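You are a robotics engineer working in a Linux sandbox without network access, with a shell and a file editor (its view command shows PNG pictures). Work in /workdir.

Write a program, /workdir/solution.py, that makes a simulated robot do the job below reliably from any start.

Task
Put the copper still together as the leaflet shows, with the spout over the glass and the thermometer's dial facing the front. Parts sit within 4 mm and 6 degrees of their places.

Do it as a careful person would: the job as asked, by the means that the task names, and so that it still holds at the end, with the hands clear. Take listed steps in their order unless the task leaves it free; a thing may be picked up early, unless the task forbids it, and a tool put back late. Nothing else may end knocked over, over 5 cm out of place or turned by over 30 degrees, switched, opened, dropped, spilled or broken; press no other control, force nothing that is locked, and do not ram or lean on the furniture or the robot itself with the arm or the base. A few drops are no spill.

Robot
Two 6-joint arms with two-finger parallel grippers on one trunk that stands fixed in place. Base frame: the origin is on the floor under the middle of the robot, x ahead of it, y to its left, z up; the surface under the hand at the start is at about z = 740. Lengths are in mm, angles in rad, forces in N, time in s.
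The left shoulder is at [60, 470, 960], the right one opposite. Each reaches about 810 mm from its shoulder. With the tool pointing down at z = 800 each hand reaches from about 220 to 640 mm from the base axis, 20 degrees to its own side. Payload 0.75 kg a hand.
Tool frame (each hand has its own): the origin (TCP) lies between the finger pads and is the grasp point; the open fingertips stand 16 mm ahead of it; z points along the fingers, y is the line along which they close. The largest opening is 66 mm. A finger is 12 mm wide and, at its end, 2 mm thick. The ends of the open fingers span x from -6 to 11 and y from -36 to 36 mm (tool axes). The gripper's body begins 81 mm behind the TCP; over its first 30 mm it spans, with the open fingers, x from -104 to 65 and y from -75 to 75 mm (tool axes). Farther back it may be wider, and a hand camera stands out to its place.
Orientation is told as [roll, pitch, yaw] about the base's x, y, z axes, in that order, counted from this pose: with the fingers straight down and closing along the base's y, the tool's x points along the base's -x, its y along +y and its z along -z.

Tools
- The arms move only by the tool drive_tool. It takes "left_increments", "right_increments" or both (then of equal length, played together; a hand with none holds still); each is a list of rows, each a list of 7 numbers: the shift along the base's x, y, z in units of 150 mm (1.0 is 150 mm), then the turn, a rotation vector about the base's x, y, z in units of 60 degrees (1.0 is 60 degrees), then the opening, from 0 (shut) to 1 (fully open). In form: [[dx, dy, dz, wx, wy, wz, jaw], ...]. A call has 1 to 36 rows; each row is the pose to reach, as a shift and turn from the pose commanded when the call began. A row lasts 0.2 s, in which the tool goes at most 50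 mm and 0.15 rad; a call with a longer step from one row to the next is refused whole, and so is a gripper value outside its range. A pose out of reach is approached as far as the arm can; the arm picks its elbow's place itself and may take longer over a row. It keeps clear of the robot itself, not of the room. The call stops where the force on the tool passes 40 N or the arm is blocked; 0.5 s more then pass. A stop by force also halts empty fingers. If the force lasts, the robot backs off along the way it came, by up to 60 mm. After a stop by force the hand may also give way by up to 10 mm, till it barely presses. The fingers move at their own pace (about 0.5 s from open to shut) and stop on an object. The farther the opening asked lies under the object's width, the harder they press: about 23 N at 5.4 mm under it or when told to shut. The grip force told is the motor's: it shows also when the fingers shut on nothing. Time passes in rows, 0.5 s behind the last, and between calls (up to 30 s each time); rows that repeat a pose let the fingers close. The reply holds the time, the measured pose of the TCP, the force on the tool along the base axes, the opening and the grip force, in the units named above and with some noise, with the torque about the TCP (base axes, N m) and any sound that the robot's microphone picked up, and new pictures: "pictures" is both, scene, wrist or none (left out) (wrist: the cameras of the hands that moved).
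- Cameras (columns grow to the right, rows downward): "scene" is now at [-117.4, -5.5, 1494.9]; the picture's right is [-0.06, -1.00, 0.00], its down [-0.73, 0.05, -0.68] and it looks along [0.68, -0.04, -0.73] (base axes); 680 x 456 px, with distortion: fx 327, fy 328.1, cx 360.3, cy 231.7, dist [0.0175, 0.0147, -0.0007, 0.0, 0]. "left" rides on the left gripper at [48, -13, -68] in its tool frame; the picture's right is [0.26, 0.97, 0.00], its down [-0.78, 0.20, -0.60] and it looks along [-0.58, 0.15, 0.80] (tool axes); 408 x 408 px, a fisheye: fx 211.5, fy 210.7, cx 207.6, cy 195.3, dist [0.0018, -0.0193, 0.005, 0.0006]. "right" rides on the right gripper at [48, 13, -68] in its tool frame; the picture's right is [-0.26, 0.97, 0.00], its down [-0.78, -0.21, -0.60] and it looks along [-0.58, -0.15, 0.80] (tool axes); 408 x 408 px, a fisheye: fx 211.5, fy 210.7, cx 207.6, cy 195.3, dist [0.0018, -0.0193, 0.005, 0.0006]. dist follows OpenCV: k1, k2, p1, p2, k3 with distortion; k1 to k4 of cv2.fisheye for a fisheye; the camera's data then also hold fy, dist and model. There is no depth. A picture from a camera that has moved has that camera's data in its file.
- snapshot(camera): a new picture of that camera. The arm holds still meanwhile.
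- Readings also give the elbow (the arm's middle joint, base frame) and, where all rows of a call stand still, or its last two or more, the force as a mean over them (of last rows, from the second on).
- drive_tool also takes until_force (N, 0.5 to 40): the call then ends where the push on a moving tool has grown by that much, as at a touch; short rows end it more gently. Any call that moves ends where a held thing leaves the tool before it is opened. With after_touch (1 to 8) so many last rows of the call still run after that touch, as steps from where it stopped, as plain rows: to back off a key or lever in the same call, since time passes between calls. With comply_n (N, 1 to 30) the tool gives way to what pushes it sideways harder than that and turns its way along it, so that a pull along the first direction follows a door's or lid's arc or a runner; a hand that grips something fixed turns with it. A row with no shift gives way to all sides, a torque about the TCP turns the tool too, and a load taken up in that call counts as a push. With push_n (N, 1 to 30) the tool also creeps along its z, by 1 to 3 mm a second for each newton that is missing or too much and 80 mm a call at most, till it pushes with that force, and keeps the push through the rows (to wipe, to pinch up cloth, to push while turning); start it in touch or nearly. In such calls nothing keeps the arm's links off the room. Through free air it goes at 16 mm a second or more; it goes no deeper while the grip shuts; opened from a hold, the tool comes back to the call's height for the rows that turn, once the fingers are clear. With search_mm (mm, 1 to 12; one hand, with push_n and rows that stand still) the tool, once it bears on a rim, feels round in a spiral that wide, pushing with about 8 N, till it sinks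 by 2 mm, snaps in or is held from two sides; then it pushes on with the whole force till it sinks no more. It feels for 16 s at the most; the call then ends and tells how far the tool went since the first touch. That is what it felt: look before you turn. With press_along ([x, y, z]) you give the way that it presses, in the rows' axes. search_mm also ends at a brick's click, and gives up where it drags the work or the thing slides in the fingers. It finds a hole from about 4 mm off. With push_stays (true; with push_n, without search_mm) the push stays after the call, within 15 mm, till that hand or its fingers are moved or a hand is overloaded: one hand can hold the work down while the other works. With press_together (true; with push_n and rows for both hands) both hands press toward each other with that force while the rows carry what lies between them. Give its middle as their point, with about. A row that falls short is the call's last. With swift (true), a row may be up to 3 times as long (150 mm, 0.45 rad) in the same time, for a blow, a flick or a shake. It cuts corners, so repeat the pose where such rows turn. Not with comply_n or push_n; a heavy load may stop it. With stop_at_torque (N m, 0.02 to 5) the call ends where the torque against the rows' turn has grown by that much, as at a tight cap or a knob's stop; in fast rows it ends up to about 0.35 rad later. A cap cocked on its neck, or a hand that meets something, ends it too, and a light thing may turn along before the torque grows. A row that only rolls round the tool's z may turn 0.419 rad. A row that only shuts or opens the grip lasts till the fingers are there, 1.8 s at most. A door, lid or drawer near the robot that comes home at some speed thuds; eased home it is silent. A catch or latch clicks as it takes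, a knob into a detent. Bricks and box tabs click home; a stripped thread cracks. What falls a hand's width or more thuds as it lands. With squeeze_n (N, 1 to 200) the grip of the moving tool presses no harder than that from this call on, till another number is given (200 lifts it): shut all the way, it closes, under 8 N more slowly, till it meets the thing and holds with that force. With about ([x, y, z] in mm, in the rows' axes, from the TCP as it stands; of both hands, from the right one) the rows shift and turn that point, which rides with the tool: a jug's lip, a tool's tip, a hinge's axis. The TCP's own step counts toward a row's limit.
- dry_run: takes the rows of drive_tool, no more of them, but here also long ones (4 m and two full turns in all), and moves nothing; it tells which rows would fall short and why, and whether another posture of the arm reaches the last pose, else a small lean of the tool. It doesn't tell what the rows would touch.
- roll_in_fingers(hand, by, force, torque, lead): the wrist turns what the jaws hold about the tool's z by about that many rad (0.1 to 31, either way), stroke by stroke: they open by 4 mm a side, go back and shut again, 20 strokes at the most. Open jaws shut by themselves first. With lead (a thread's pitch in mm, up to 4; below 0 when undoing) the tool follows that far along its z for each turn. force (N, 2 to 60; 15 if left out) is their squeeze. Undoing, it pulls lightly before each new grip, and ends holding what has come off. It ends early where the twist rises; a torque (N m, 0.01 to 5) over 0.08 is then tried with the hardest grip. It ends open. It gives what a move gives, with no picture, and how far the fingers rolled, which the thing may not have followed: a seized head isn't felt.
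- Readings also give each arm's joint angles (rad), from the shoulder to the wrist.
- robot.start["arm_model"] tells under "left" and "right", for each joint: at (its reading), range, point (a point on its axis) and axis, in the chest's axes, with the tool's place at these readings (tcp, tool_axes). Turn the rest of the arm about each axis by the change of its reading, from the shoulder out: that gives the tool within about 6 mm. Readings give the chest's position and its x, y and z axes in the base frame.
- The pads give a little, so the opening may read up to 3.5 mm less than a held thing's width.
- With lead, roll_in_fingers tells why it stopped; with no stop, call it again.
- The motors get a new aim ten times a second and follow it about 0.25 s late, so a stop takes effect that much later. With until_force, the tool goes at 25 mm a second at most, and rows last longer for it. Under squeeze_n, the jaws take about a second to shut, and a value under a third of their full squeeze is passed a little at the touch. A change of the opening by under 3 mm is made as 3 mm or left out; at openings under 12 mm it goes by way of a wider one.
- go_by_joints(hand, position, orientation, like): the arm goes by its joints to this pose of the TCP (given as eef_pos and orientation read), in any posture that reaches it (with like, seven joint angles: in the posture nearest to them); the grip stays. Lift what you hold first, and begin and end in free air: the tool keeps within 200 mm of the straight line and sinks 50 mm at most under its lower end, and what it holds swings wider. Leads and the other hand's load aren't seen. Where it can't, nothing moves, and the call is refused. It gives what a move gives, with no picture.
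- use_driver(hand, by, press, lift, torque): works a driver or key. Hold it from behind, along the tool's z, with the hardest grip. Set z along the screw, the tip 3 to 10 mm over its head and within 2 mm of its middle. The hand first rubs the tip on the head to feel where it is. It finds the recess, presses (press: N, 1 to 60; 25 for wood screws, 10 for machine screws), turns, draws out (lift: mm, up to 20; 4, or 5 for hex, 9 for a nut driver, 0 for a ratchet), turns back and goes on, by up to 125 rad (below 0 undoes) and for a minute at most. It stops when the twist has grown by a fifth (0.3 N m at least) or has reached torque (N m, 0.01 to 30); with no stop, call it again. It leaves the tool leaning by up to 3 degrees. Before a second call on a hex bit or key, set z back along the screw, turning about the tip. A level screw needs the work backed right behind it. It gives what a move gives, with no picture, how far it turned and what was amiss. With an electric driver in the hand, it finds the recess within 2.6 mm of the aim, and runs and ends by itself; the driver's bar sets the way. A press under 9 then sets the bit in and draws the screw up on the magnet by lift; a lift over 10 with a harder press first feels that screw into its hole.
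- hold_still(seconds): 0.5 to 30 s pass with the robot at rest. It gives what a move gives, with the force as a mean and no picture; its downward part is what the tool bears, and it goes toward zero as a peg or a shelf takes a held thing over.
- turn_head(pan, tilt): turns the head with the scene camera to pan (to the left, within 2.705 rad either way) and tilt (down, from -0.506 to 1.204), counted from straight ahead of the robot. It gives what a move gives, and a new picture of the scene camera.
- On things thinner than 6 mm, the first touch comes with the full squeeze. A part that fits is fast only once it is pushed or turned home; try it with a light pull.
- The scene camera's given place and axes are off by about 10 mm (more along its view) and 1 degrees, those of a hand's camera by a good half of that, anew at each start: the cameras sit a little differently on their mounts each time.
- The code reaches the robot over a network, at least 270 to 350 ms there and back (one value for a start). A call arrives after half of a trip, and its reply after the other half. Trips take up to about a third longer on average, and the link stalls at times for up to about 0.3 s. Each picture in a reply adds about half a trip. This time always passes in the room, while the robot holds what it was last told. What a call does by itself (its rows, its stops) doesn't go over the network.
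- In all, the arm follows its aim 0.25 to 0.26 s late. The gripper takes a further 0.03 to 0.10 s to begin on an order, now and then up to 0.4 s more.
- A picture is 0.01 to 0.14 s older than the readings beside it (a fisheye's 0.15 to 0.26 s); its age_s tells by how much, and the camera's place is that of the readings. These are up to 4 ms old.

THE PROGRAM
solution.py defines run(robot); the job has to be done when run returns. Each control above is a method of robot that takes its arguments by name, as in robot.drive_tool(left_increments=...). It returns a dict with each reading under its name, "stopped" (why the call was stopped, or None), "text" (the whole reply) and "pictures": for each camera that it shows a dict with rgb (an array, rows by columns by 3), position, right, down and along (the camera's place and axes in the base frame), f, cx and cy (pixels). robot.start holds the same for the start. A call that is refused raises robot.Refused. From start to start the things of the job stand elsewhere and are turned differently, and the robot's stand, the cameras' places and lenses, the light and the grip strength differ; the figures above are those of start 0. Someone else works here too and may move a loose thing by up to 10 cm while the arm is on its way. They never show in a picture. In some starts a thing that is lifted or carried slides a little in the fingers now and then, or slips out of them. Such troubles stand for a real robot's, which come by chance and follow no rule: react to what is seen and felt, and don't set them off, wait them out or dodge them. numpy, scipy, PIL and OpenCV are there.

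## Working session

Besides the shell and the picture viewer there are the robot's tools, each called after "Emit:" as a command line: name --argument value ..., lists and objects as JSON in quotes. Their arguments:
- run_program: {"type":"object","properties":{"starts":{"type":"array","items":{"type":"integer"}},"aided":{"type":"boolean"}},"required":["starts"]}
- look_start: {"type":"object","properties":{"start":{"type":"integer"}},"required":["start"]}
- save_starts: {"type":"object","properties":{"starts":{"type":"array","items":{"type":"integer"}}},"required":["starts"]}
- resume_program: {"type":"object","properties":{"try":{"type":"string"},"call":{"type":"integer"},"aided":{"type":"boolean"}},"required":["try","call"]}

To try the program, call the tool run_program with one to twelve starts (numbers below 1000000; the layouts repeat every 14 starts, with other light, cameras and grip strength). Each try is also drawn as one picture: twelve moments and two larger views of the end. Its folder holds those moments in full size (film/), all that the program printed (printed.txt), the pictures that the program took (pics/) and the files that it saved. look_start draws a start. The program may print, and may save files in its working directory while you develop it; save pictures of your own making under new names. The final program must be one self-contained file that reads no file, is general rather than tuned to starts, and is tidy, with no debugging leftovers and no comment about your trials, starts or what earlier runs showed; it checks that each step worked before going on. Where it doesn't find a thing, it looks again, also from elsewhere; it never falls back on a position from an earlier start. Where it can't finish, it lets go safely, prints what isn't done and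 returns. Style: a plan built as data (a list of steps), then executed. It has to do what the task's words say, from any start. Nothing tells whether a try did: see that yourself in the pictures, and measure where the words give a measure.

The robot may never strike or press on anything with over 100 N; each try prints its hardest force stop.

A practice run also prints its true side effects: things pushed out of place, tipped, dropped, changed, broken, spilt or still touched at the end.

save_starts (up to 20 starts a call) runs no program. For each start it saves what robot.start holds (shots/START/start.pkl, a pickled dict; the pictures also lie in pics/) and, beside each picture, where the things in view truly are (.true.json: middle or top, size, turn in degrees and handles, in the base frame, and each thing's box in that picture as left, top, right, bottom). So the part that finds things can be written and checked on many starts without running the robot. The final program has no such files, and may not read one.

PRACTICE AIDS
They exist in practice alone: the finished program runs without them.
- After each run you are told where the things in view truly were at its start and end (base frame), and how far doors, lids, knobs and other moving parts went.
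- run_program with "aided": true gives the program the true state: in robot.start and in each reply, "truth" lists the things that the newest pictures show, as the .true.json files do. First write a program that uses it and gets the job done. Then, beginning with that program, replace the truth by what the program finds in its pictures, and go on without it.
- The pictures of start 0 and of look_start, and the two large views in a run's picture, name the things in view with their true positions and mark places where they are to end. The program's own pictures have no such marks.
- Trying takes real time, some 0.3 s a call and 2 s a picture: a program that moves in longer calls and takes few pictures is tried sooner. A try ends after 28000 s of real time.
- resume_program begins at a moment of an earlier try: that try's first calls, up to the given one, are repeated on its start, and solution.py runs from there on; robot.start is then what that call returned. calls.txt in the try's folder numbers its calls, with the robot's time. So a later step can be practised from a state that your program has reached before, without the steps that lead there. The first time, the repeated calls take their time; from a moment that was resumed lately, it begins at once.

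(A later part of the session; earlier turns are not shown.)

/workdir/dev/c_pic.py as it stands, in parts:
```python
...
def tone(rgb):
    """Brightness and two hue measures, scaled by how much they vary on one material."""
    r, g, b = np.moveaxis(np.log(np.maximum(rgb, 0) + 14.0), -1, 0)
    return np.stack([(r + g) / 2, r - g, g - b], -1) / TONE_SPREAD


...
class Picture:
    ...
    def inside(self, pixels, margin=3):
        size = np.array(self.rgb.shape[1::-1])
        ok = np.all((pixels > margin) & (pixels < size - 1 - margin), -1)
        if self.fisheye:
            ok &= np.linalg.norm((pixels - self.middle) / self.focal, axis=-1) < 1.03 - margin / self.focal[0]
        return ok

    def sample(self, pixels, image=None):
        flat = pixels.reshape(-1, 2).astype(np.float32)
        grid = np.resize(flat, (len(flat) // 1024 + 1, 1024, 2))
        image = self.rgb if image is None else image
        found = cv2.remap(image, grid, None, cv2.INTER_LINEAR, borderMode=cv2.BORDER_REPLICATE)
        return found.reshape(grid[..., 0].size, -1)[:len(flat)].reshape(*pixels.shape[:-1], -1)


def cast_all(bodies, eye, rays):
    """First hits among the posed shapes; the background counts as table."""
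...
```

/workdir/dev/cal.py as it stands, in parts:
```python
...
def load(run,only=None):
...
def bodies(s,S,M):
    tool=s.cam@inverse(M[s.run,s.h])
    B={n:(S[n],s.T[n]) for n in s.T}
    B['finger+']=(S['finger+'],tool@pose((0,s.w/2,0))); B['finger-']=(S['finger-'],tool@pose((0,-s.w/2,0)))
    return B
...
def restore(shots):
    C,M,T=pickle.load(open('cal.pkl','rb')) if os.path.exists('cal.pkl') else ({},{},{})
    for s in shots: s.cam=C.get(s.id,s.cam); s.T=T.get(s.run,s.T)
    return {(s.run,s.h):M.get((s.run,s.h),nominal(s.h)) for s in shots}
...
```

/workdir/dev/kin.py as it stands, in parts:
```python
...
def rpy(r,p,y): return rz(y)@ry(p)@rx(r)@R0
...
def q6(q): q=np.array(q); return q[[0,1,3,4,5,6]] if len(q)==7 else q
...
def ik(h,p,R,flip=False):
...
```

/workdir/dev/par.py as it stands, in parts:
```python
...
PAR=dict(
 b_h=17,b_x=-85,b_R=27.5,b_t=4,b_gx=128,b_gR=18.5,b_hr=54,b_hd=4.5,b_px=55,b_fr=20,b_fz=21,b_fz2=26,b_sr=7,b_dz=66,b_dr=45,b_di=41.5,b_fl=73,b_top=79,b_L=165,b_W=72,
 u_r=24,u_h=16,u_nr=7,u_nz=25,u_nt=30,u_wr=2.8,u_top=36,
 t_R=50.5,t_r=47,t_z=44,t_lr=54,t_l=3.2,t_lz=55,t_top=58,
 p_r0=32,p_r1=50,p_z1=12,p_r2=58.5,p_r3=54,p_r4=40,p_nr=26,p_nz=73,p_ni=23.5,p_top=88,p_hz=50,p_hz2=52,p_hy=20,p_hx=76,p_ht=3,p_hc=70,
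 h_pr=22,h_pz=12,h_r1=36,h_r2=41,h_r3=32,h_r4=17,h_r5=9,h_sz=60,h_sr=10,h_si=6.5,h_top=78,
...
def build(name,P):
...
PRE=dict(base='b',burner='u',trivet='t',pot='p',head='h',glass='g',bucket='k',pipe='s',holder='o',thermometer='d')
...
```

```bash
cd /workdir/dev; cat > t7.py <<'E'
import pickle,numpy as np
from kin import *
np.set_printoptions(precision=1,suppress=True,linewidth=220)
for run in ('006_start0','006_start7'):
    log=pickle.load(open(f'../runs/{run}/log.pkl','rb'))
    prev=None
    print(run)
    for r in log:
        if r['tag'] and r['tag'][0] in('rand','hold') or (r['tag'] and r['tag'][0]=='ramp' and r['tag'][1] in(1,8,-8,0)):
            c=ik('right',*r['cmd']['right']); q=ik('right',np.array(r['right_eef_pos']),rpy(*r['right_orientation']))
            if prev is not None: print(r['tag'],'dc',(c-prev[0])*1e3,'dq',(q-prev[1])*1e3,'c-q',(c-q)*1e3)
            prev=(c,q)
E
python t7.py | cut -c1-200; sed -n 1,12p ../runs/006_start0/calls.txt | cut -c1-250
```

```text
006_start0
('ramp', np.int64(8)) dc [21. 21. 21. 21. 21. 21.] dq [22.2 13.5 27.8 23.4 14.2 25.5] c-q [  8.5  14.4  -8.6 -25.8   4.   25.2]
('ramp', np.int64(1)) dc [-21. -21. -21. -21. -21. -21.] dq [-16.8  -0.7 -12.6 -14.3 -14.9 -25.4] c-q [  4.3  -6.  -17.  -32.5  -2.1  29.6]
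('ramp', np.int64(0)) dc [-3. -3. -3. -3. -3. -3.] dq [-2.5  0.2 -9.4 -4.7  1.  -1.2] c-q [  3.8  -9.2 -10.6 -30.8  -6.2  27.8]
('ramp', np.int64(-8)) dc [-24. -24. -24. -24. -24. -24.] dq [-25.7  -3.1 -22.7 -16.3 -22.3 -30. ] c-q [  5.5 -30.1 -11.9 -38.5  -7.8  33.8]
('ramp', np.int64(0)) dc [24. 24. 24. 24. 24. 24.] dq [19.9 -2.5 13.8 15.  24.8 24.6] c-q [  9.6  -3.6  -1.8 -29.5  -8.6  33.3]
('rand', 0) dc [  2.5  -2.6  12.8   2.1 -10.7   7.2] dq [ 4.3  0.1  9.8 -4.9 -7.3 14.9] c-q [  7.8  -6.3   1.3 -22.5 -12.   25.6]
('rand', 1) dc [ 23.6  21.6 -26.9 -27.4  -1.8  -6.4] dq [ 23.5   2.7  -8.2 -23.3 -10.5  -1.3] c-q [  7.9  12.6 -17.5 -26.6  -3.3  20.5]
('rand', 2) dc [-72.6 -23.3 -10.8  10.7   1.6  -7.2] dq [-68.8  -3.  -12.9  13.8   1.5 -15.7] c-q [  4.1  -7.8 -15.3 -29.7  -3.2  29. ]
('rand', 3) dc [54.7 25.2 22.3 42.  -2.4 13.4] dq [48.5  3.8  8.9 34.6  1.4 10.6] c-q [ 10.3  13.6  -1.9 -22.3  -7.   31.8]
('rand', 4) dc [  9.8 -19.  -12.3 -45.8   4.1  -2.6] dq [  9.    0.3   0.1 -36.1  -0.5  -0.7] c-q [ 11.2  -5.7 -14.2 -31.9  -2.3  29.9]
('rand', 5) dc [-38.3  -6.1  11.7  29.3  13.4   2.7] dq [-30.5  -0.5  -0.6  26.   15.    4.8] c-q [  3.4 -11.3  -1.9 -28.7  -3.9  27.8]
('rand', 6) dc [  7.1   1.6  18.9  19.1 -29.5  23.2] dq [  2.8  -0.4  17.8   8.  -27.8  30. ] c-q [  7.8  -9.3  -0.9 -17.7  -5.6  21. ]
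('rand', 7) dc [ 40.   18.2 -10.4 -36.1  54.3   8.9] dq [ 38.4   0.9   3.  -26.4  45.2   3.5] c-q [  9.3   8.  -14.3 -27.4   3.6  26.4]
('rand', 8) dc [  9.1  10.7   1.9 -17.9 -29.2 -26.1] dq [  9.7   7.5   0.2 -12.7 -19.4 -25.2] c-q [  8.8  11.2 -12.6 -32.6  -6.3  25.5]
('rand', 9) dc [-61.8 -18.4   1.4  38.1 -23.6 -26.4] dq [-51.8  -0.8  -2.9  26.8 -20.  -22.6] c-q [ -1.2  -6.3  -8.2 -21.3  -9.8  21.8]
('rand', 10) dc [ 17.  -31.3  26.2 -23.8  30.3   8.1] dq [  5.6  -7.3  17.9 -12.6  20.9  -3.4] c-q [ 10.3 -30.3   0.1 -32.6  -0.5  33.2]
('rand', 11) dc [ 40.4  49.8 -22.1 -34.2  -5.5  18.8] dq [ 41.6   7.2  -5.8 -32.6  -2.2  18.3] c-q [  9.1  12.3 -16.3 -34.1  -3.9  33.7]
('hold',) dc [0. 0. 0. 0. 0. 0.] dq [ 0.2  1.  -3.3 -0.2  2.3  0.3] c-q [  8.9  11.3 -13.  -34.   -6.2  33.4]
('hold',) dc [0. 0. 0. 0. 0. 0.] dq [ 1.2  2.5 -4.6 -0.1  1.1  0.3] c-q [  7.7   8.8  -8.4 -33.9  -7.3  33.1]
('ramp', np.int64(1)) dc [-723.  -268.2  463.7   23.   296.7   94. ] dq [-729.5 -251.4  460.7    7.3  290.2  104. ] c-q [ 14.2  -8.   -5.4 -18.2  -0.9  23.1]
('ramp', np.int64(8)) dc [21. 21. 21. 21. 21. 21.] dq [24.  -1.1 17.7 17.2 23.8 25.9] c-q [ 11.2  14.1  -2.1 -14.4  -3.7  18.2]
('ramp', np.int64(1)) dc [-21. -21. -21. -21. -21. -21.] dq [-16.   -2.2 -13.8 -19.6 -10.5 -15.4] c-q [  6.1  -4.7  -9.3 -15.7 -14.2  12.5]
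('ramp', np.int64(0)) dc [-3. -3. -3. -3. -3. -3.] dq [-4.8  0.4 -4.2 -0.7 -2.  -7.4] c-q [  7.9  -8.1  -8.1 -18.1 -15.1  17. ]
('ramp', np.int64(-8)) dc [-24. -24. -24. -24. -24. -24.] dq [-21.1 -14.9 -28.9 -24.8 -27.4 -20.5] c-q [  5.  -17.2  -3.2 -17.3 -11.8  13.5]
('ramp', np.int64(0)) dc [24. 24. 24. 24. 24. 24.] dq [15.9 -2.6 18.2 22.7 19.7 16.2] c-q [ 13.1   9.4   2.6 -16.   -7.5  21.3]
('rand', 0) dc [ 20.1 -12.4  36.4 -26.4 -13.2  18.7] dq [ 16.5  -0.3  33.3 -17.2  -5.3   7.3] c-q [ 16.7  -2.6   5.8 -25.3 -15.4  32.7]
('rand', 1) dc [-19.1  52.4 -32.7  13.7   5.7 -40.5] dq [ -8.5  28.3 -15.    5.6  -3.4 -21.4] c-q [  6.   21.5 -11.9 -17.2  -6.2  13.6]
('rand', 2) dc [-26.5 -27.4   7.9  38.6  -7.5  55.6] dq [-29.3  -0.6  -0.6  39.7  -1.5  43.1] c-q [  8.8  -5.3  -3.4 -18.3 -12.3  26.1]
('rand', 3) dc [ 19.8  18.9 -20.3 -40.6  20.1 -13.2] dq [ 13.6   2.  -13.  -31.3  13.2  -7.1] c-q [ 15.   11.6 -10.7 -27.6  -5.5  20. ]
('rand', 4) dc [  9.  -43.2 -18.2 -13.3   5.1  -0.8] dq [ 15.2 -20.7 -15.2 -23.3   4.1   4. ] c-q [  8.8 -10.9 -13.6 -17.6  -4.5  15.2]
('rand', 5) dc [ -6.5  -9.8  44.3   2.4 -24.3  -7.4] dq [ -5.1 -12.   35.2   4.6 -21.5 -16.4] c-q [  7.4  -8.7  -4.5 -19.9  -7.3  24.2]
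('rand', 6) dc [-41.7  29.2 -29.1  27.8  12.7  -8.4] dq [-37.2  -0.1 -16.1  25.3   9.1   0.8] c-q [  3.   20.6 -17.5 -17.3  -3.7  15. ]
('rand', 7) dc [ 58.9 -22.9  40.1  12.3  18.4  19.3] dq [48.9  0.1 19.2 11.4 21.8 14.6] c-q [ 13.   -2.4   3.3 -16.4  -7.1  19.7]
('rand', 8) dc [  1.9  32.  -26.9 -43.1 -19.6 -38.7] dq [  3.5   3.4  -4.8 -36.3 -20.7 -34.4] c-q [ 11.4  26.3 -18.8 -23.1  -5.9  15.5]
('rand', 9) dc [-44.2 -11.7 -12.9   7.9 -18.2  20.8] dq [-37.6   2.  -15.5   0.1 -12.4  16.4] c-q [  4.8  12.5 -16.1 -15.3 -11.7  19.9]
('rand', 10) dc [35.6 21.3 11.1 41.4 48.9 17.6] dq [27.6  5.4  1.  38.2 38.5 18.7] c-q [ 12.8  28.4  -6.  -12.1  -1.3  18.8]
('rand', 11) dc [-54.5  -1.9   7.1 -12.4 -20.6 -15.3] dq [-48.9   1.6   5.1  -8.8  -9.9 -11.8] c-q [  7.2  24.9  -4.  -15.7 -12.   15.2]
('hold',) dc [0. 0. 0. 0. 0. 0.] dq [-0.7  1.1  1.   0.1 -0.  -0.7] c-q [  7.8  23.9  -4.9 -15.8 -12.   15.9]
('hold',) dc [0. 0. 0. 0. 0. 0.] dq [ 0.2  1.5  1.2 -2.1 -0.6  2.2] c-q [  7.6  22.4  -6.1 -13.7 -11.4  13.7]
006_start7
('ramp', np.int64(8)) dc [21. 21. 21. 21. 21. 21.] dq [17.6 21.  14.7 27.2 23.2 17.5] c-q [ 11.2  11.    0.4 -29.8  -4.9  30. ]
('ramp', np.int64(1)) dc [-21. -21. -21. -21. -21. -21.] dq [-15.4   0.8 -14.8 -19.9  -9.6 -16.5] c-q [  5.5 -10.8  -5.8 -30.9 -16.3  25.5]
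('ramp', np.int64(0)) dc [-3. -3. -3. -3. -3. -3.] dq [ -3.3  -1.2   1.3   0.4 -10.9  -5.2] c-q [  5.8 -12.6 -10.  -34.2  -8.4  27.7]
('ramp', np.int64(-8)) dc [-24. -24. -24. -24. -24. -24.] dq [-25.6  -7.2 -26.6 -18.1 -21.4 -34.6] c-q [  7.4 -29.4  -7.5 -40.1 -11.   38.3]
('ramp', np.int64(0)) dc [24. 24. 24. 24. 24. 24.] dq [19.7 -3.4 16.5 15.5 18.1 25.6] c-q [ 11.7  -2.   -0.  -31.6  -5.1  36.7]
('rand', 0) dc [  2.5  -2.6  12.8   2.1 -10.7   7.2] dq [ 2.7  1.2  8.5  2.1  0.2 11.1] c-q [ 11.5  -5.8   4.3 -31.7 -16.   32.9]
('rand', 1) dc [ 23.6  21.6 -26.9 -27.4  -1.8  -6.4] dq [ 24.    5.2 -13.5 -27.1  -2.8   3.7] c-q [ 11.   10.6  -9.1 -32.  -14.9  22.8]
('rand', 2) dc [-72.6 -23.3 -10.8  10.7   1.6  -7.2] dq [-67.5   0.2  -9.4   6.8  -4.5 -14.8] c-q [  6.  -12.9 -10.6 -28.2  -8.8  30.4]
('rand', 3) dc [54.7 25.2 22.3 42.  -2.4 13.4] dq [47.7 -0.6 13.8 41.1 -3.9 11.1] c-q [ 13.   12.9  -2.  -27.2  -7.3  32.7]
('rand', 4) dc [  9.8 -19.  -12.3 -45.8   4.1  -2.6] dq [ 10.5   2.   -2.9 -35.7  -0.   -3.1] c-q [ 12.3  -8.  -11.4 -37.3  -3.2  33.2]
('rand', 5) dc [-38.3  -6.1  11.7  29.3  13.4   2.7] dq [-30.1   0.1   1.5  16.   12.    3. ] c-q [  4.1 -14.2  -1.2 -24.   -1.7  32.9]
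('rand', 6) dc [  7.1   1.6  18.9  19.1 -29.5  23.2] dq [  0.7  -1.3  15.   14.8 -16.6  25.5] c-q [ 10.5 -11.3   2.7 -19.8 -14.6  30.6]
('rand', 7) dc [ 40.   18.2 -10.4 -36.1  54.3   8.9] dq [ 39.6   1.2   1.3 -25.2  42.4   5.9] c-q [ 11.    5.7  -8.9 -30.8  -2.6  33.7]
('rand', 8) dc [  9.1  10.7   1.9 -17.9 -29.2 -26.1] dq [ 10.    5.5  -0.5 -18.  -23.1 -15.7] c-q [ 10.   10.9  -6.6 -30.7  -8.8  23.3]
('rand', 9) dc [-61.8 -18.4   1.4  38.1 -23.6 -26.4] dq [-55.    1.2   0.3  33.1 -24.9 -32.9] c-q [  3.3  -8.7  -5.5 -25.7  -7.5  29.9]
('rand', 10) dc [ 17.  -31.3  26.2 -23.8  30.3   8.1] dq [  9.2 -13.2  22.  -19.8  23.2   8.9] c-q [ 11.1 -26.8  -1.3 -29.8  -0.4  29.1]
('rand', 11) dc [ 40.4  49.8 -22.1 -34.2  -5.5  18.8] dq [ 37.5   8.3  -8.1 -21.    1.7   9.7] c-q [ 13.9  14.7 -15.3 -42.9  -7.7  38.2]
('hold',) dc [0. 0. 0. 0. 0. 0.] dq [ 0.2  0.7 -0.9 -0.6 -1.9  1.5] c-q [ 13.7  13.9 -14.5 -42.3  -5.8  36.7]
('hold',) dc [0. 0. 0. 0. 0. 0.] dq [ 1.4  1.7 -3.  -1.8  0.2 -0. ] c-q [ 12.3  12.2 -11.5 -40.5  -6.   36.7]
('ramp', np.int64(1)) dc [-723.  -268.2  463.7   23.   296.7   94. ] dq [-721.7 -250.8  450.4   -0.7  300.6  109.6] c-q [ 11.1  -5.1   1.8 -16.9  -9.9  21.1]
('ramp', np.int64(8)) dc [21. 21. 21. 21. 21. 21.] dq [18.9 -0.7 21.6 20.7 19.5 25. ] c-q [ 13.2  16.6   1.2 -16.6  -8.4  17.1]
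('ramp', np.int64(1)) dc [-21. -21. -21. -21. -21. -21.] dq [-17.1  -1.5 -11.6 -18.8 -13.3 -24.1] c-q [  9.3  -2.9  -8.1 -18.8 -16.1  20.2]
('ramp', np.int64(0)) dc [-3. -3. -3. -3. -3. -3.] dq [-1.8  0.4 -3.9 -3.8 -0.4 -1.9] c-q [  8.1  -6.4  -7.3 -18.  -18.7  19.1]
('ramp', np.int64(-8)) dc [-24. -24. -24. -24. -24. -24.] dq [-22.9 -15.1 -25.8 -23.1 -24.4 -25.2] c-q [  7.  -15.2  -5.5 -18.9 -18.3  20.3]
('ramp', np.int64(0)) dc [24. 24. 24. 24. 24. 24.] dq [18.6 -3.  18.2 19.  17.2 24.9] c-q [ 12.4  11.8   0.3 -13.9 -11.6  19.4]
('rand', 0) dc [ 20.1 -12.4  36.4 -26.4 -13.2  18.7] dq [ 16.    1.   36.3 -16.2 -13.7   7.2] c-q [ 16.5  -1.6   0.4 -24.1 -11.1  30.9]
('rand', 1) dc [-19.1  52.4 -32.7  13.7   5.7 -40.5] dq [ -9.8  26.9 -19.1   5.5   0.  -23.6] c-q [  7.2  23.9 -13.2 -15.9  -5.4  14. ]
('rand', 2) dc [-26.5 -27.4   7.9  38.6  -7.5  55.6] dq [-28.3   0.7  -2.1  38.8   0.6  49.7] c-q [  8.9  -4.2  -3.2 -16.1 -13.5  20. ]
('rand', 3) dc [ 19.8  18.9 -20.3 -40.6  20.1 -13.2] dq [ 16.2   0.8  -9.5 -36.2   8.3  -9.1] c-q [ 12.5  13.8 -14.  -20.5  -1.8  15.9]
('rand', 4) dc [  9.  -43.2 -18.2 -13.3   5.1  -0.8] dq [  8.7 -15.4 -25.8 -16.   13.9  -2.3] c-q [ 12.8 -14.   -6.4 -17.8 -10.6  17.3]
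('rand', 5) dc [ -6.5  -9.8  44.3   2.4 -24.3  -7.4] dq [ -2.1 -15.9  37.9  -0.2 -22.1  -6.8] c-q [  8.4  -7.9  -0.1 -15.2 -12.8  16.8]
('rand', 6) dc [-41.7  29.2 -29.1  27.8  12.7  -8.4] dq [-40.3  -0.3 -13.2  29.7   2.2 -13.6] c-q [  7.   21.6 -16.  -17.1  -2.2  22. ]
('rand', 7) dc [ 58.9 -22.9  40.1  12.3  18.4  19.3] dq [53.6 -0.1 23.4  8.3 22.9 23.9] c-q [ 12.3  -1.2   0.7 -13.1  -6.7  17.4]
('rand', 8) dc [  1.9  32.  -26.9 -43.1 -19.6 -38.7] dq [ -0.1   7.7 -15.1 -35.5 -14.9 -44.4] c-q [ 14.3  23.2 -11.2 -20.7 -11.4  23.2]
('rand', 9) dc [-44.2 -11.7 -12.9   7.9 -18.2  20.8] dq [-36.1   0.4 -15.    1.6 -10.4  16.2] c-q [  6.1  11.   -9.1 -14.4 -19.2  27.7]
('rand', 10) dc [35.6 21.3 11.1 41.4 48.9 17.6] dq [30.   9.   0.3 39.7 40.5 29.6] c-q [ 11.8  23.3   1.7 -12.7 -10.8  15.8]
('rand', 11) dc [-54.5  -1.9   7.1 -12.4 -20.6 -15.3] dq [-48.1   0.5   8.7  -7.1 -19.4 -17.1] c-q [  5.4  20.9   0.1 -17.9 -12.1  17.5]
('hold',) dc [0. 0. 0. 0. 0. 0.] dq [-0.9 -0.3  2.3  0.  -2.  -0.9] c-q [  6.2  21.2  -2.2 -17.9 -10.1  18.4]
('hold',) dc [0. 0. 0. 0. 0. 0.] dq [-1.6  1.6  1.4  0.2  0.9 -1.7] c-q [  7.9  19.6  -3.6 -18.1 -11.   20.1]
1 3.3 s drive_tool
2 6.3 s drive_tool
3 6.6 s snapshot
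4 12.0 s drive_tool
5 13.0 s drive_tool
6 14.1 s drive_tool
7 15.1 s drive_tool
8 16.1 s drive_tool
9 17.1 s drive_tool
10 18.2 s drive_tool
11 19.3 s drive_tool
12 20.3 s drive_tool
```

```bash
cd /workdir/dev; cat > t7.py <<'E'
import pickle,numpy as np
from kin import *
np.set_printoptions(precision=1,suppress=True,linewidth=220)
import matplotlib
E
python -c "import matplotlib" ; cat > t7.py <<'E'
import pickle,numpy as np,cv2
from kin import *
np.set_printoptions(precision=1,suppress=True,linewidth=220)
rows=[]
for run in ('006_start0','006_start7'):
    log=pickle.load(open(f'../runs/{run}/log.pkl','rb'))
    L=[r for r in log if r['tag'] and r['tag'][0] in('rand','hold','ramp')]
    C=np.array([ik('right',*r['cmd']['right']) for r in L]); Q=np.array([q6(r['right_joint angles']) for r in L])
    Q2=np.array([ik('right',np.array(r['right_eef_pos']),rpy(*r['right_orientation'])) for r in L])
    print(run,'ik-read mean',(Q2-Q).mean(0)*1e3,'std',(Q2-Q).std(0)*1e3)
    n=len(L)//2
    for sl in (slice(0,n),slice(n,None)):
        ims=[]
        for j in range(6):
            im=np.full((250,250,3),255,np.uint8)
            c=(C[sl,j]-C[sl,j][0])*1e3; q=(Q[sl,j]-Q[sl,j][0])*1e3
            P=np.c_[125+c*2.4,125-q*2.4].astype(np.int32)
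            cv2.polylines(im,[P[32:]],False,(220,220,220)); cv2.polylines(im,[P[:32]],False,(255,0,0))
            for p in P: cv2.circle(im,tuple(map(int,p)),2,(0,0,255),-1)
            cv2.rectangle(im,(0,0),(249,249),(0,0,0)); ims.append(im)
        rows.append(np.hstack(ims))
cv2.imwrite('../pics/fr.png',np.vstack(rows))
E
python t7.py
```

```text
006_start0 ik-read mean [ 0.1 -1.7  2.1 -0.  -1.5  0.8] std [0.8 0.7 0.8 1.2 1.  1.5]
006_start7 ik-read mean [ 0.1 -1.5  2.1  0.1 -1.2  0.7] std [0.8 0.8 0.9 1.  1.  1.3]Traceback (most recent call last):
  File "<string>", line 1, in <module>
    import matplotlib
ModuleNotFoundError: No module named 'matplotlib'
```

View /workdir/pics/fr.png

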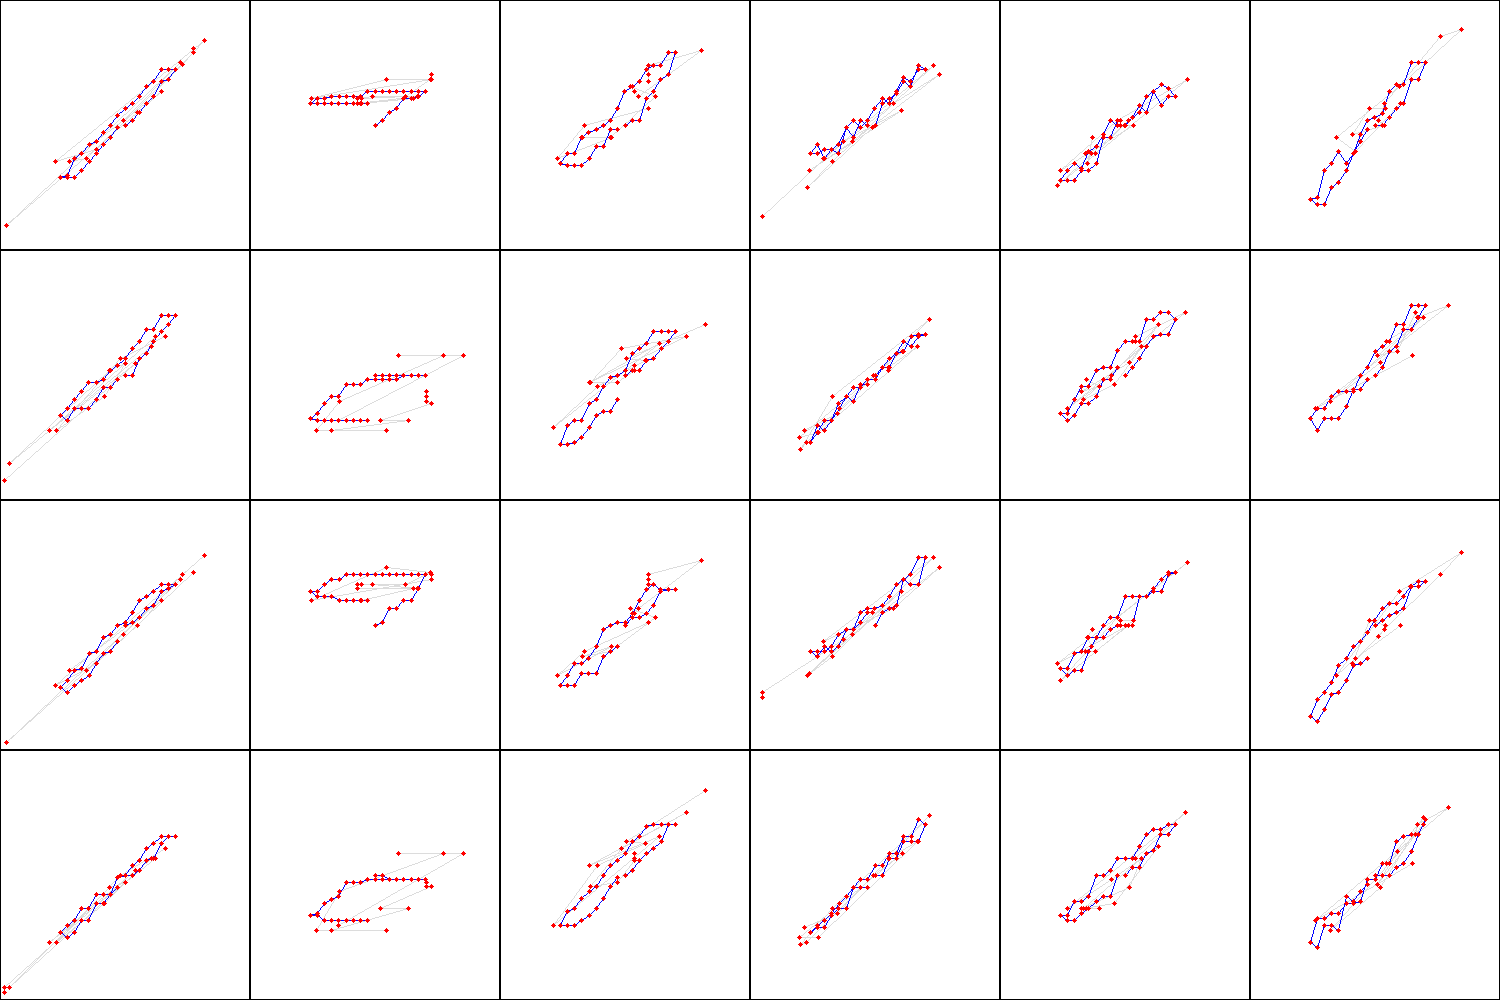

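```bash
cd /workdir/dev
cat > t8.py <<'E'
from cal import *
S={n:build(n,PAR) for n in PRE}
def rays(pic,step):
    v,u=np.mgrid[4:404:step,4:404:step]; px=np.stack([u,v],-1).astype(float)
    d=(px-pic.middle)/pic.focal; r=np.linalg.norm(d,axis=-1,keepdims=True); a=r.copy()
    for _ in range(5): a=r/np.polyval([*pic.dist[::-1],1],a*a)
    return px,np.concatenate([d/r*np.sin(a),np.cos(a)],-1)
for run in ('004_start5','005_start2','005_start3'):
    shots=load(run); M=restore(shots); acc={}; tabs=[]
    C=pickle.load(open('cal.pkl','rb'))[0]
    for s in [s for s in shots if s.id in C][::2]:
        px,R=rays(s.pic,3); B=bodies(s,S,M); W=R.reshape(-1,3)@s.cam[:3,:3].T
        dep,pa=cast_all(list(B.values()),s.cam[:3,3],W)
        hit=s.cam[:3,3]+W*((740-s.cam[2,3])/np.minimum(W[:,2],-1e-6))[:,None]
        pa[(pa==0)&~((hit[:,0]>230)&(hit[:,0]<730)&(abs(hit[:,1])<550))]=99
        pa[~s.pic.inside(px.reshape(-1,2),8)]=99
        pa=pa.reshape(px.shape[:2]).astype(np.uint8); k=np.ones((3,3),np.uint8); ok=cv2.erode(pa,k)==cv2.dilate(pa,k)
        col=s.pic.sample(px); t=tone(col)*TONE_SPREAD
        if (ok&(pa==0)).sum()<500: continue
        tab=np.median(t[ok&(pa==0)],0); tabs.append(np.median(col[ok&(pa==0)],0))
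        for n,m in MATERIAL.items(): acc.setdefault(n,[]).append(t[ok&(pa==m)]-tab)
    print(run,'table rgb',np.median(tabs,0) if tabs else None,np.std(tabs,0) if tabs else None)
    for n,a in acc.items():
        a=np.concatenate(a)
        if len(a)>30: print(f'  {n:7s}{len(a):7d}',np.median(a,0),'p10',np.percentile(a,10,0),'p90',np.percentile(a,90,0),'guess',(TONES[MATERIAL[n]]-TONES[0])*TONE_SPREAD)
E
OPENBLAS_NUM_THREADS=1 python t8.py; cat sheet.py; python - <<'E'
import cv2,numpy as np
ims=[cv2.imread(f'/workdir/shots/{s}/pics/000_scene.png')[100:400] for s in (1,3,6,8,9,11,12,13)]
cv2.imwrite('/workdir/pics/s.png',np.vstack([np.hstack(ims[i:i+2]) for i in range(0,8,2)]))
E
```

```text
004_start5 table rgb [144. 128. 106.] [10.42 13.21 13.04]
  table   220105 [0. 0. 0.] p10 [-0.19 -0.02 -0.02] p90 [0.1  0.03 0.03] guess [0. 0. 0.]
  copper   13720 [-0.31  0.47  0.41] p10 [-0.56  0.3   0.24] p90 [0.24 0.55 0.51] guess [-0.09  0.45  0.39]
  hollow    2501 [-1.29  0.81  0.23] p10 [-1.63  0.45 -0.  ] p90 [-0.47  1.09  0.49] guess [-1.17  0.74  0.23]
  brass     2082 [-0.33  0.24  0.66] p10 [-0.72  0.07  0.45] p90 [0.4  0.37 0.86] guess [-0.04  0.2   0.82]
  iron      8522 [-0.97 -0.04 -0.11] p10 [-1.38 -0.1  -0.17] p90 [-0.69  0.04 -0.01] guess [-1.04 -0.06 -0.11]
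  pit         67 [-1.42  0.7   0.32] p10 [-1.67  0.42  0.03] p90 [-1.16  0.89  0.56] guess [-1.65  0.04  0.01]
  walnut   26965 [-0.46  0.23  0.13] p10 [-0.67  0.13 -0.02] p90 [-0.32  0.28  0.22] guess [-0.57  0.32  0.18]
  pine      9703 [-0.01  0.11  0.23] p10 [-0.24  0.08  0.2 ] p90 [0.14 0.15 0.27] guess [0.04 0.15 0.34]
  steel      190 [-0.07 -0.01 -0.04] p10 [-0.31 -0.09 -0.14] p90 [0.23 0.05 0.03] guess [-0.08 -0.03 -0.09]
  dial       292 [ 0.24 -0.06 -0.08] p10 [ 0.07 -0.09 -0.09] p90 [ 0.46 -0.02 -0.06] guess [ 0.36 -0.05 -0.07]
  glass     1251 [-0.25 -0.17 -0.  ] p10 [-0.41 -0.23 -0.07] p90 [-0.1  -0.1   0.03] guess [-0.21 -0.21  0.02]
  finger  127926 [-1.09 -0.04 -0.08] p10 [-1.33 -0.1  -0.14] p90 [-0.42  0.01 -0.01] guess [-0.99 -0.06 -0.11]
005_start2 table rgb [143. 129. 110.] [0. 0. 0.]
  table     5552 [0. 0. 0.] p10 [-0.49 -0.02 -0.03] p90 [0.19 0.27 0.22] guess [0. 0. 0.]
  finger    2997 [-1.05 -0.05 -0.09] p10 [-1.17 -0.08 -0.12] p90 [-0.77 -0.   -0.04] guess [-0.99 -0.06 -0.11]
005_start3 table rgb [120. 105.  91.] [0. 0. 0.]
  table     6656 [0. 0. 0.] p10 [-0.51 -0.02 -0.02] p90 [0.16 0.25 0.21] guess [0. 0. 0.]
  finger    2760 [-1.   -0.06 -0.09] p10 [-1.13 -0.09 -0.12] p90 [-0.77 -0.02 -0.04] guess [-0.99 -0.06 -0.11]
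import pickle,sys,cv2,numpy as np
def sheet(ims,out,cols=4,labels=None):
    ims=[np.ascontiguousarray(i) for i in ims]
    for k,i in enumerate(ims):
        if labels: cv2.putText(i,str(labels[k]),(3,14),0,.45,(0,255,255),1)
    while len(ims)%cols: ims.append(np.zeros_like(ims[0]))
    cv2.imwrite(out,np.vstack([np.hstack(ims[k:k+cols]) for k in range(0,len(ims),cols)]))
if __name__=='__main__':
    log=pickle.load(open(sys.argv[1]+'/log.pkl','rb')); ims=[];lb=[]
    for i,r in enumerate(log):
        if r['tag'] and r['tag'][0].startswith(sys.argv[2]):
            p=list(r['pictures'].values())[0]; im=p['rgb'][::-1,::-1,::-1]
            im=cv2.resize(im[94:334,80:320],None,fx=1.7,fy=1.7,interpolation=cv2.INTER_CUBIC)
            ims.append(im); lb.append((i,)+tuple(r['tag'][1:]))
    sheet(ims[:9],'/tmp/s.png',3,lb)
```

View /workdir/pics/s.png

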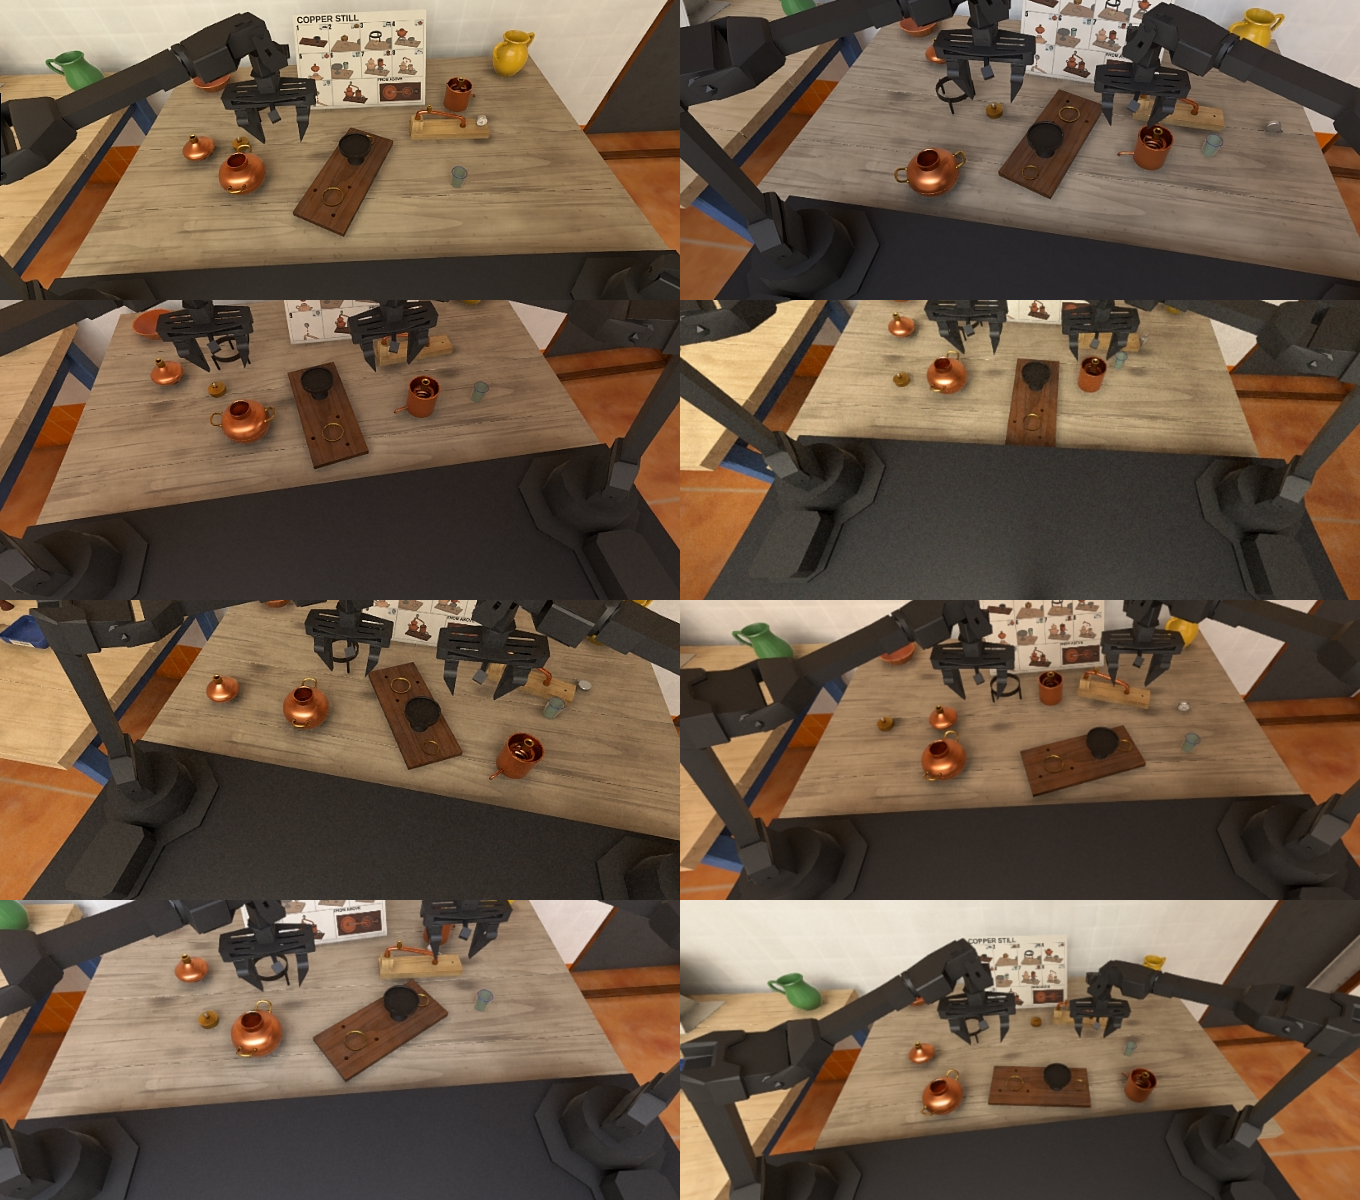

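```bash
cd /workdir/dev
cat > t9.py <<'E'
from cal import *
shots=load('004_start5'); M=restore(shots); by={s.id[1]:s for s in shots}
for s in shots: print(s.id[1],s.h[0],s.tag,end='; ')
E
OPENBLAS_NUM_THREADS=1 python t9.py; python - <<'E'
import pickle,glob
for f in sorted(glob.glob('/workdir/runs/*/log.pkl')):
    for r in pickle.load(open(f,'rb')):
        t=[t for t in r.get('truth',[]) if 'leaf' in t['name'] or 'bowl' in t['name'] or 'jug' in t['name']]
        if t: print(f,t); break
r=pickle.load(open('/workdir/shots/1/start.pkl','rb'))
print({k:(v if k not in('pictures','text','arm_model') else '..') for k,v in r.items()})
print({k:(v if k!='rgb' else '..') for k,v in r['pictures']['left'].items()})
E
```

```text
0 r None; 0 l None; 5 l ('copper pot', 65, 0, 180); 7 l ('copper pot', 90, 0, 180); 9 l ('copper pot', 45, -60, 220); 11 l ('copper pot', 65, -120, 180); 15 l ('copper pot', 25, -120, 220); 19 l ('copper pot', 45, 60, 220); 21 l ('copper pot', 65, 120, 180); 25 l ('copper pot', 45, -120, 180); 30 l ('copper pot', 25, 0, 220); 34 l ('onion head', 45, 60, 180); 38 l ('onion head', 65, 120, 180); 40 l ('onion head', 25, 60, 220); 44 l ('onion head', 65, 60, 180); 46 l ('onion head', 90, 0, 180); 50 l ('onion head', 65, -60, 180); 54 l ('onion head', 25, -60, 180); 58 l ('onion head', 45, -60, 180); 60 l ('onion head', 65, -120, 180); 64 l ('spirit burner', 45, -60, 150); 66 l ('spirit burner', 25, -60, 150); 70 l ('spirit burner', 65, -120, 150); 72 l ('spirit burner', 65, 0, 150); 76 l ('spirit burner', 45, 0, 150); 80 l ('spirit burner', 65, 60, 150); 82 l ('spirit burner', 90, 0, 150); 86 l ('spirit burner', 45, 120, 150); 88 l ('spirit burner', 45, -180, 150); 92 l ('iron trivet', 90, 0, 180); 94 l ('iron trivet', 45, -120, 220); 96 l ('iron trivet',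 45, 60, 220); 98 l ('iron trivet', 65, 60, 180); 100 l ('iron trivet', 65, 0, 180); 104 l ('iron trivet', 25, 60, 220); 108 l ('iron trivet', 45, -60, 220); 110 l ('iron trivet', 65, -60, 180); 112 l ('iron trivet', 65, -120, 180); 116 l ('still base', 45, -120, 220); 118 l ('still base', 65, -120, 180); 120 l ('still base', 45, -60, 220); 122 l ('still base', 65, -60, 180); 124 l ('still base', 65, 0, 180); 126 l ('still base', 90, 0, 180); 128 l ('still base', 45, 0, 220); 130 l ('still base', 25, 0, 220); 134 l ('still base', 65, 120, 180); 137 r ('still base', 65, 60, 180); 139 r ('still base', 45, 60, 220); 141 r ('still base', 65, 0, 180); 143 r ('still base', 90, 0, 180); 147 r ('still base', 25, 0, 220); 151 r ('still base', 65, -120, 180); 154 r ('still base', 65, 120, 180); 156 r ('still base', 45, 120, 220); 158 r ('still base', 65, -180, 180); 162 r ('cooling bucket', 25, 120, 220); 164 r ('cooling bucket', 45, 120, 180); 168 r ('cooling bucket', 90, 0, 220); 170 r ('cooling bucket', 65, 0, 180); 172 r ('cooling bucket', 45, 0, 180); 174 r ('cooling bucket', 25, 0, 220); 178 r ('cooling bucket', 65, -120, 220); 180 r ('cooling bucket', 45, -120, 220); 184 r ('cooling bucket', 65, 120, 180); 188 r ('tasting glass', 65, -120, 150); 190 r ('tasting glass', 45, -120, 150); 194 r ('tasting glass', 25, 0, 220); 196 r ('tasting glass', 45, 0, 150); 198 r ('tasting glass', 65, 0, 150); 200 r ('tasting glass', 90, 0, 180); 202 r ('tasting glass', 65, 120, 150); 204 r ('tasting glass', 45, 120, 150); 206 r ('tasting glass', 25, 120, 150); 210 r ('swan neck pipe', 25, 60, 220); 214 r ('swan neck pipe', 45, 60, 180); 216 r ('swan neck pipe', 65, 60, 180); 220 r ('swan neck pipe', 45, 0, 150); 224 r ('swan neck pipe', 25, 0, 150); 228 r ('swan neck pipe', 65, -60, 150);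 230 r ('swan neck pipe', 90, 0, 150); 232 r ('swan neck pipe', 65, 120, 180); 234 r ('swan neck pipe', 45, 120, 180); 238 r ('dial thermometer', 65, -60, 180); 242 r ('dial thermometer', 65, 0, 180); 246 r ('dial thermometer', 45, 0, 180); 248 r ('dial thermometer', 25, 0, 180); 250 r ('dial thermometer', 45, 60, 150); 252 r ('dial thermometer', 25, 60, 150); 256 r ('dial thermometer', 65, 60, 150); 260 r ('dial thermometer', 65, 120, 150); 263 r ('dial thermometer', 90, 0, 220); /workdir/runs/003_start1/log.pkl [{'name': 'still leaflet', 'centre': [839.0, -16.0, 873.0], 'size': [420.0, 193.0, 265.0], 'yaw': -90.0, 'tilt': 0, 'foot_top_z': [740.0, 1005.0]}]
/workdir/runs/004_start5/log.pkl [{'name': 'still leaflet', 'centre': [855.0, 96.0, 873.0], 'size': [420.0, 193.0, 265.0], 'yaw': -90.0, 'tilt': 0, 'foot_top_z': [740.0, 1005.0]}]
/workdir/runs/005_start2/log.pkl [{'name': 'still leaflet', 'centre': [846.0, -104.0, 873.0], 'size': [420.0, 193.0, 265.0], 'yaw': -87.0, 'tilt': 0, 'foot_top_z': [740.0, 1005.0]}]
/workdir/runs/005_start4/log.pkl [{'name': 'still leaflet', 'centre': [880.0, -62.0, 873.0], 'size': [420.0, 193.0, 265.0], 'yaw': -86.0, 'tilt': 0, 'foot_top_z': [740.0, 1005.0]}]
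/workdir/runs/006_start0/log.pkl [{'name': 'still leaflet', 'centre': [810.0, -116.0, 873.0], 'size': [420.0, 193.0, 265.0], 'yaw': -87.0, 'tilt': 0, 'foot_top_z': [740.0, 1005.0]}]
{'stopped': None, 'text': '..', 'clock': 0.0, 'left_eef_pos': [325.2, 140.6, 1056.2], 'left_orientation': [0.009, 0.007, -0.002], 'left_contact_force': [0.3, 0.1, 0.6], 'left_wrist_torque': [0.02, 0.0, 0.03], 'left_width': 66.0, 'left_grip_force': 0.1, 'left_joint angles': [0.894, 0.227, 0.0, 1.286, 0.002, 1.639, 0.89], 'left_elbow': [139.0, 372.1, 1239.1], 'right_eef_pos': [339.7, -702.6, 1051.5], 'right_orientation': [0.023, 0.026, -0.002], 'right_contact_force': [0.1, 0.2, 0.3], 'right_wrist_torque': [0.03, 0.03, 0.0], 'right_width': 66.0, 'right_grip_force': 0.1, 'right_joint angles': [-0.695, 0.038, 0.0, 1.553, 0.0, 1.587, -0.693], 'right_elbow': [114.9, -516.0, 1257.1], 'chest position': [-0.2, -0.1, 960.3], 'chest axes': [[1.0, -0.0002, 0.0], [0.0002, 1.0, 0.0], [0.0, 0.0, 1.0]], 'head pan, tilt': [-0.044, 0.801], 'pictures': '..', 'arm_model': '..'}
{'position': array([ 278.4,  128. , 1124.2]), 'right': array([-0.2536,  0.9673,  0.0099]), 'down': array([0.7804, 0.1985, 0.593 ]), 'along': array([ 0.5715,  0.1581, -0.8052]), 'f': 211.5, 'cx': 207.6, 'cy': 195.3, 'fy': 210.7, 'dist': array([ 0.0018, -0.0193,  0.005 ,  0.0006]), 'model': 'fisheye', 'age_s': 0.176, 'rgb': '..'}
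```

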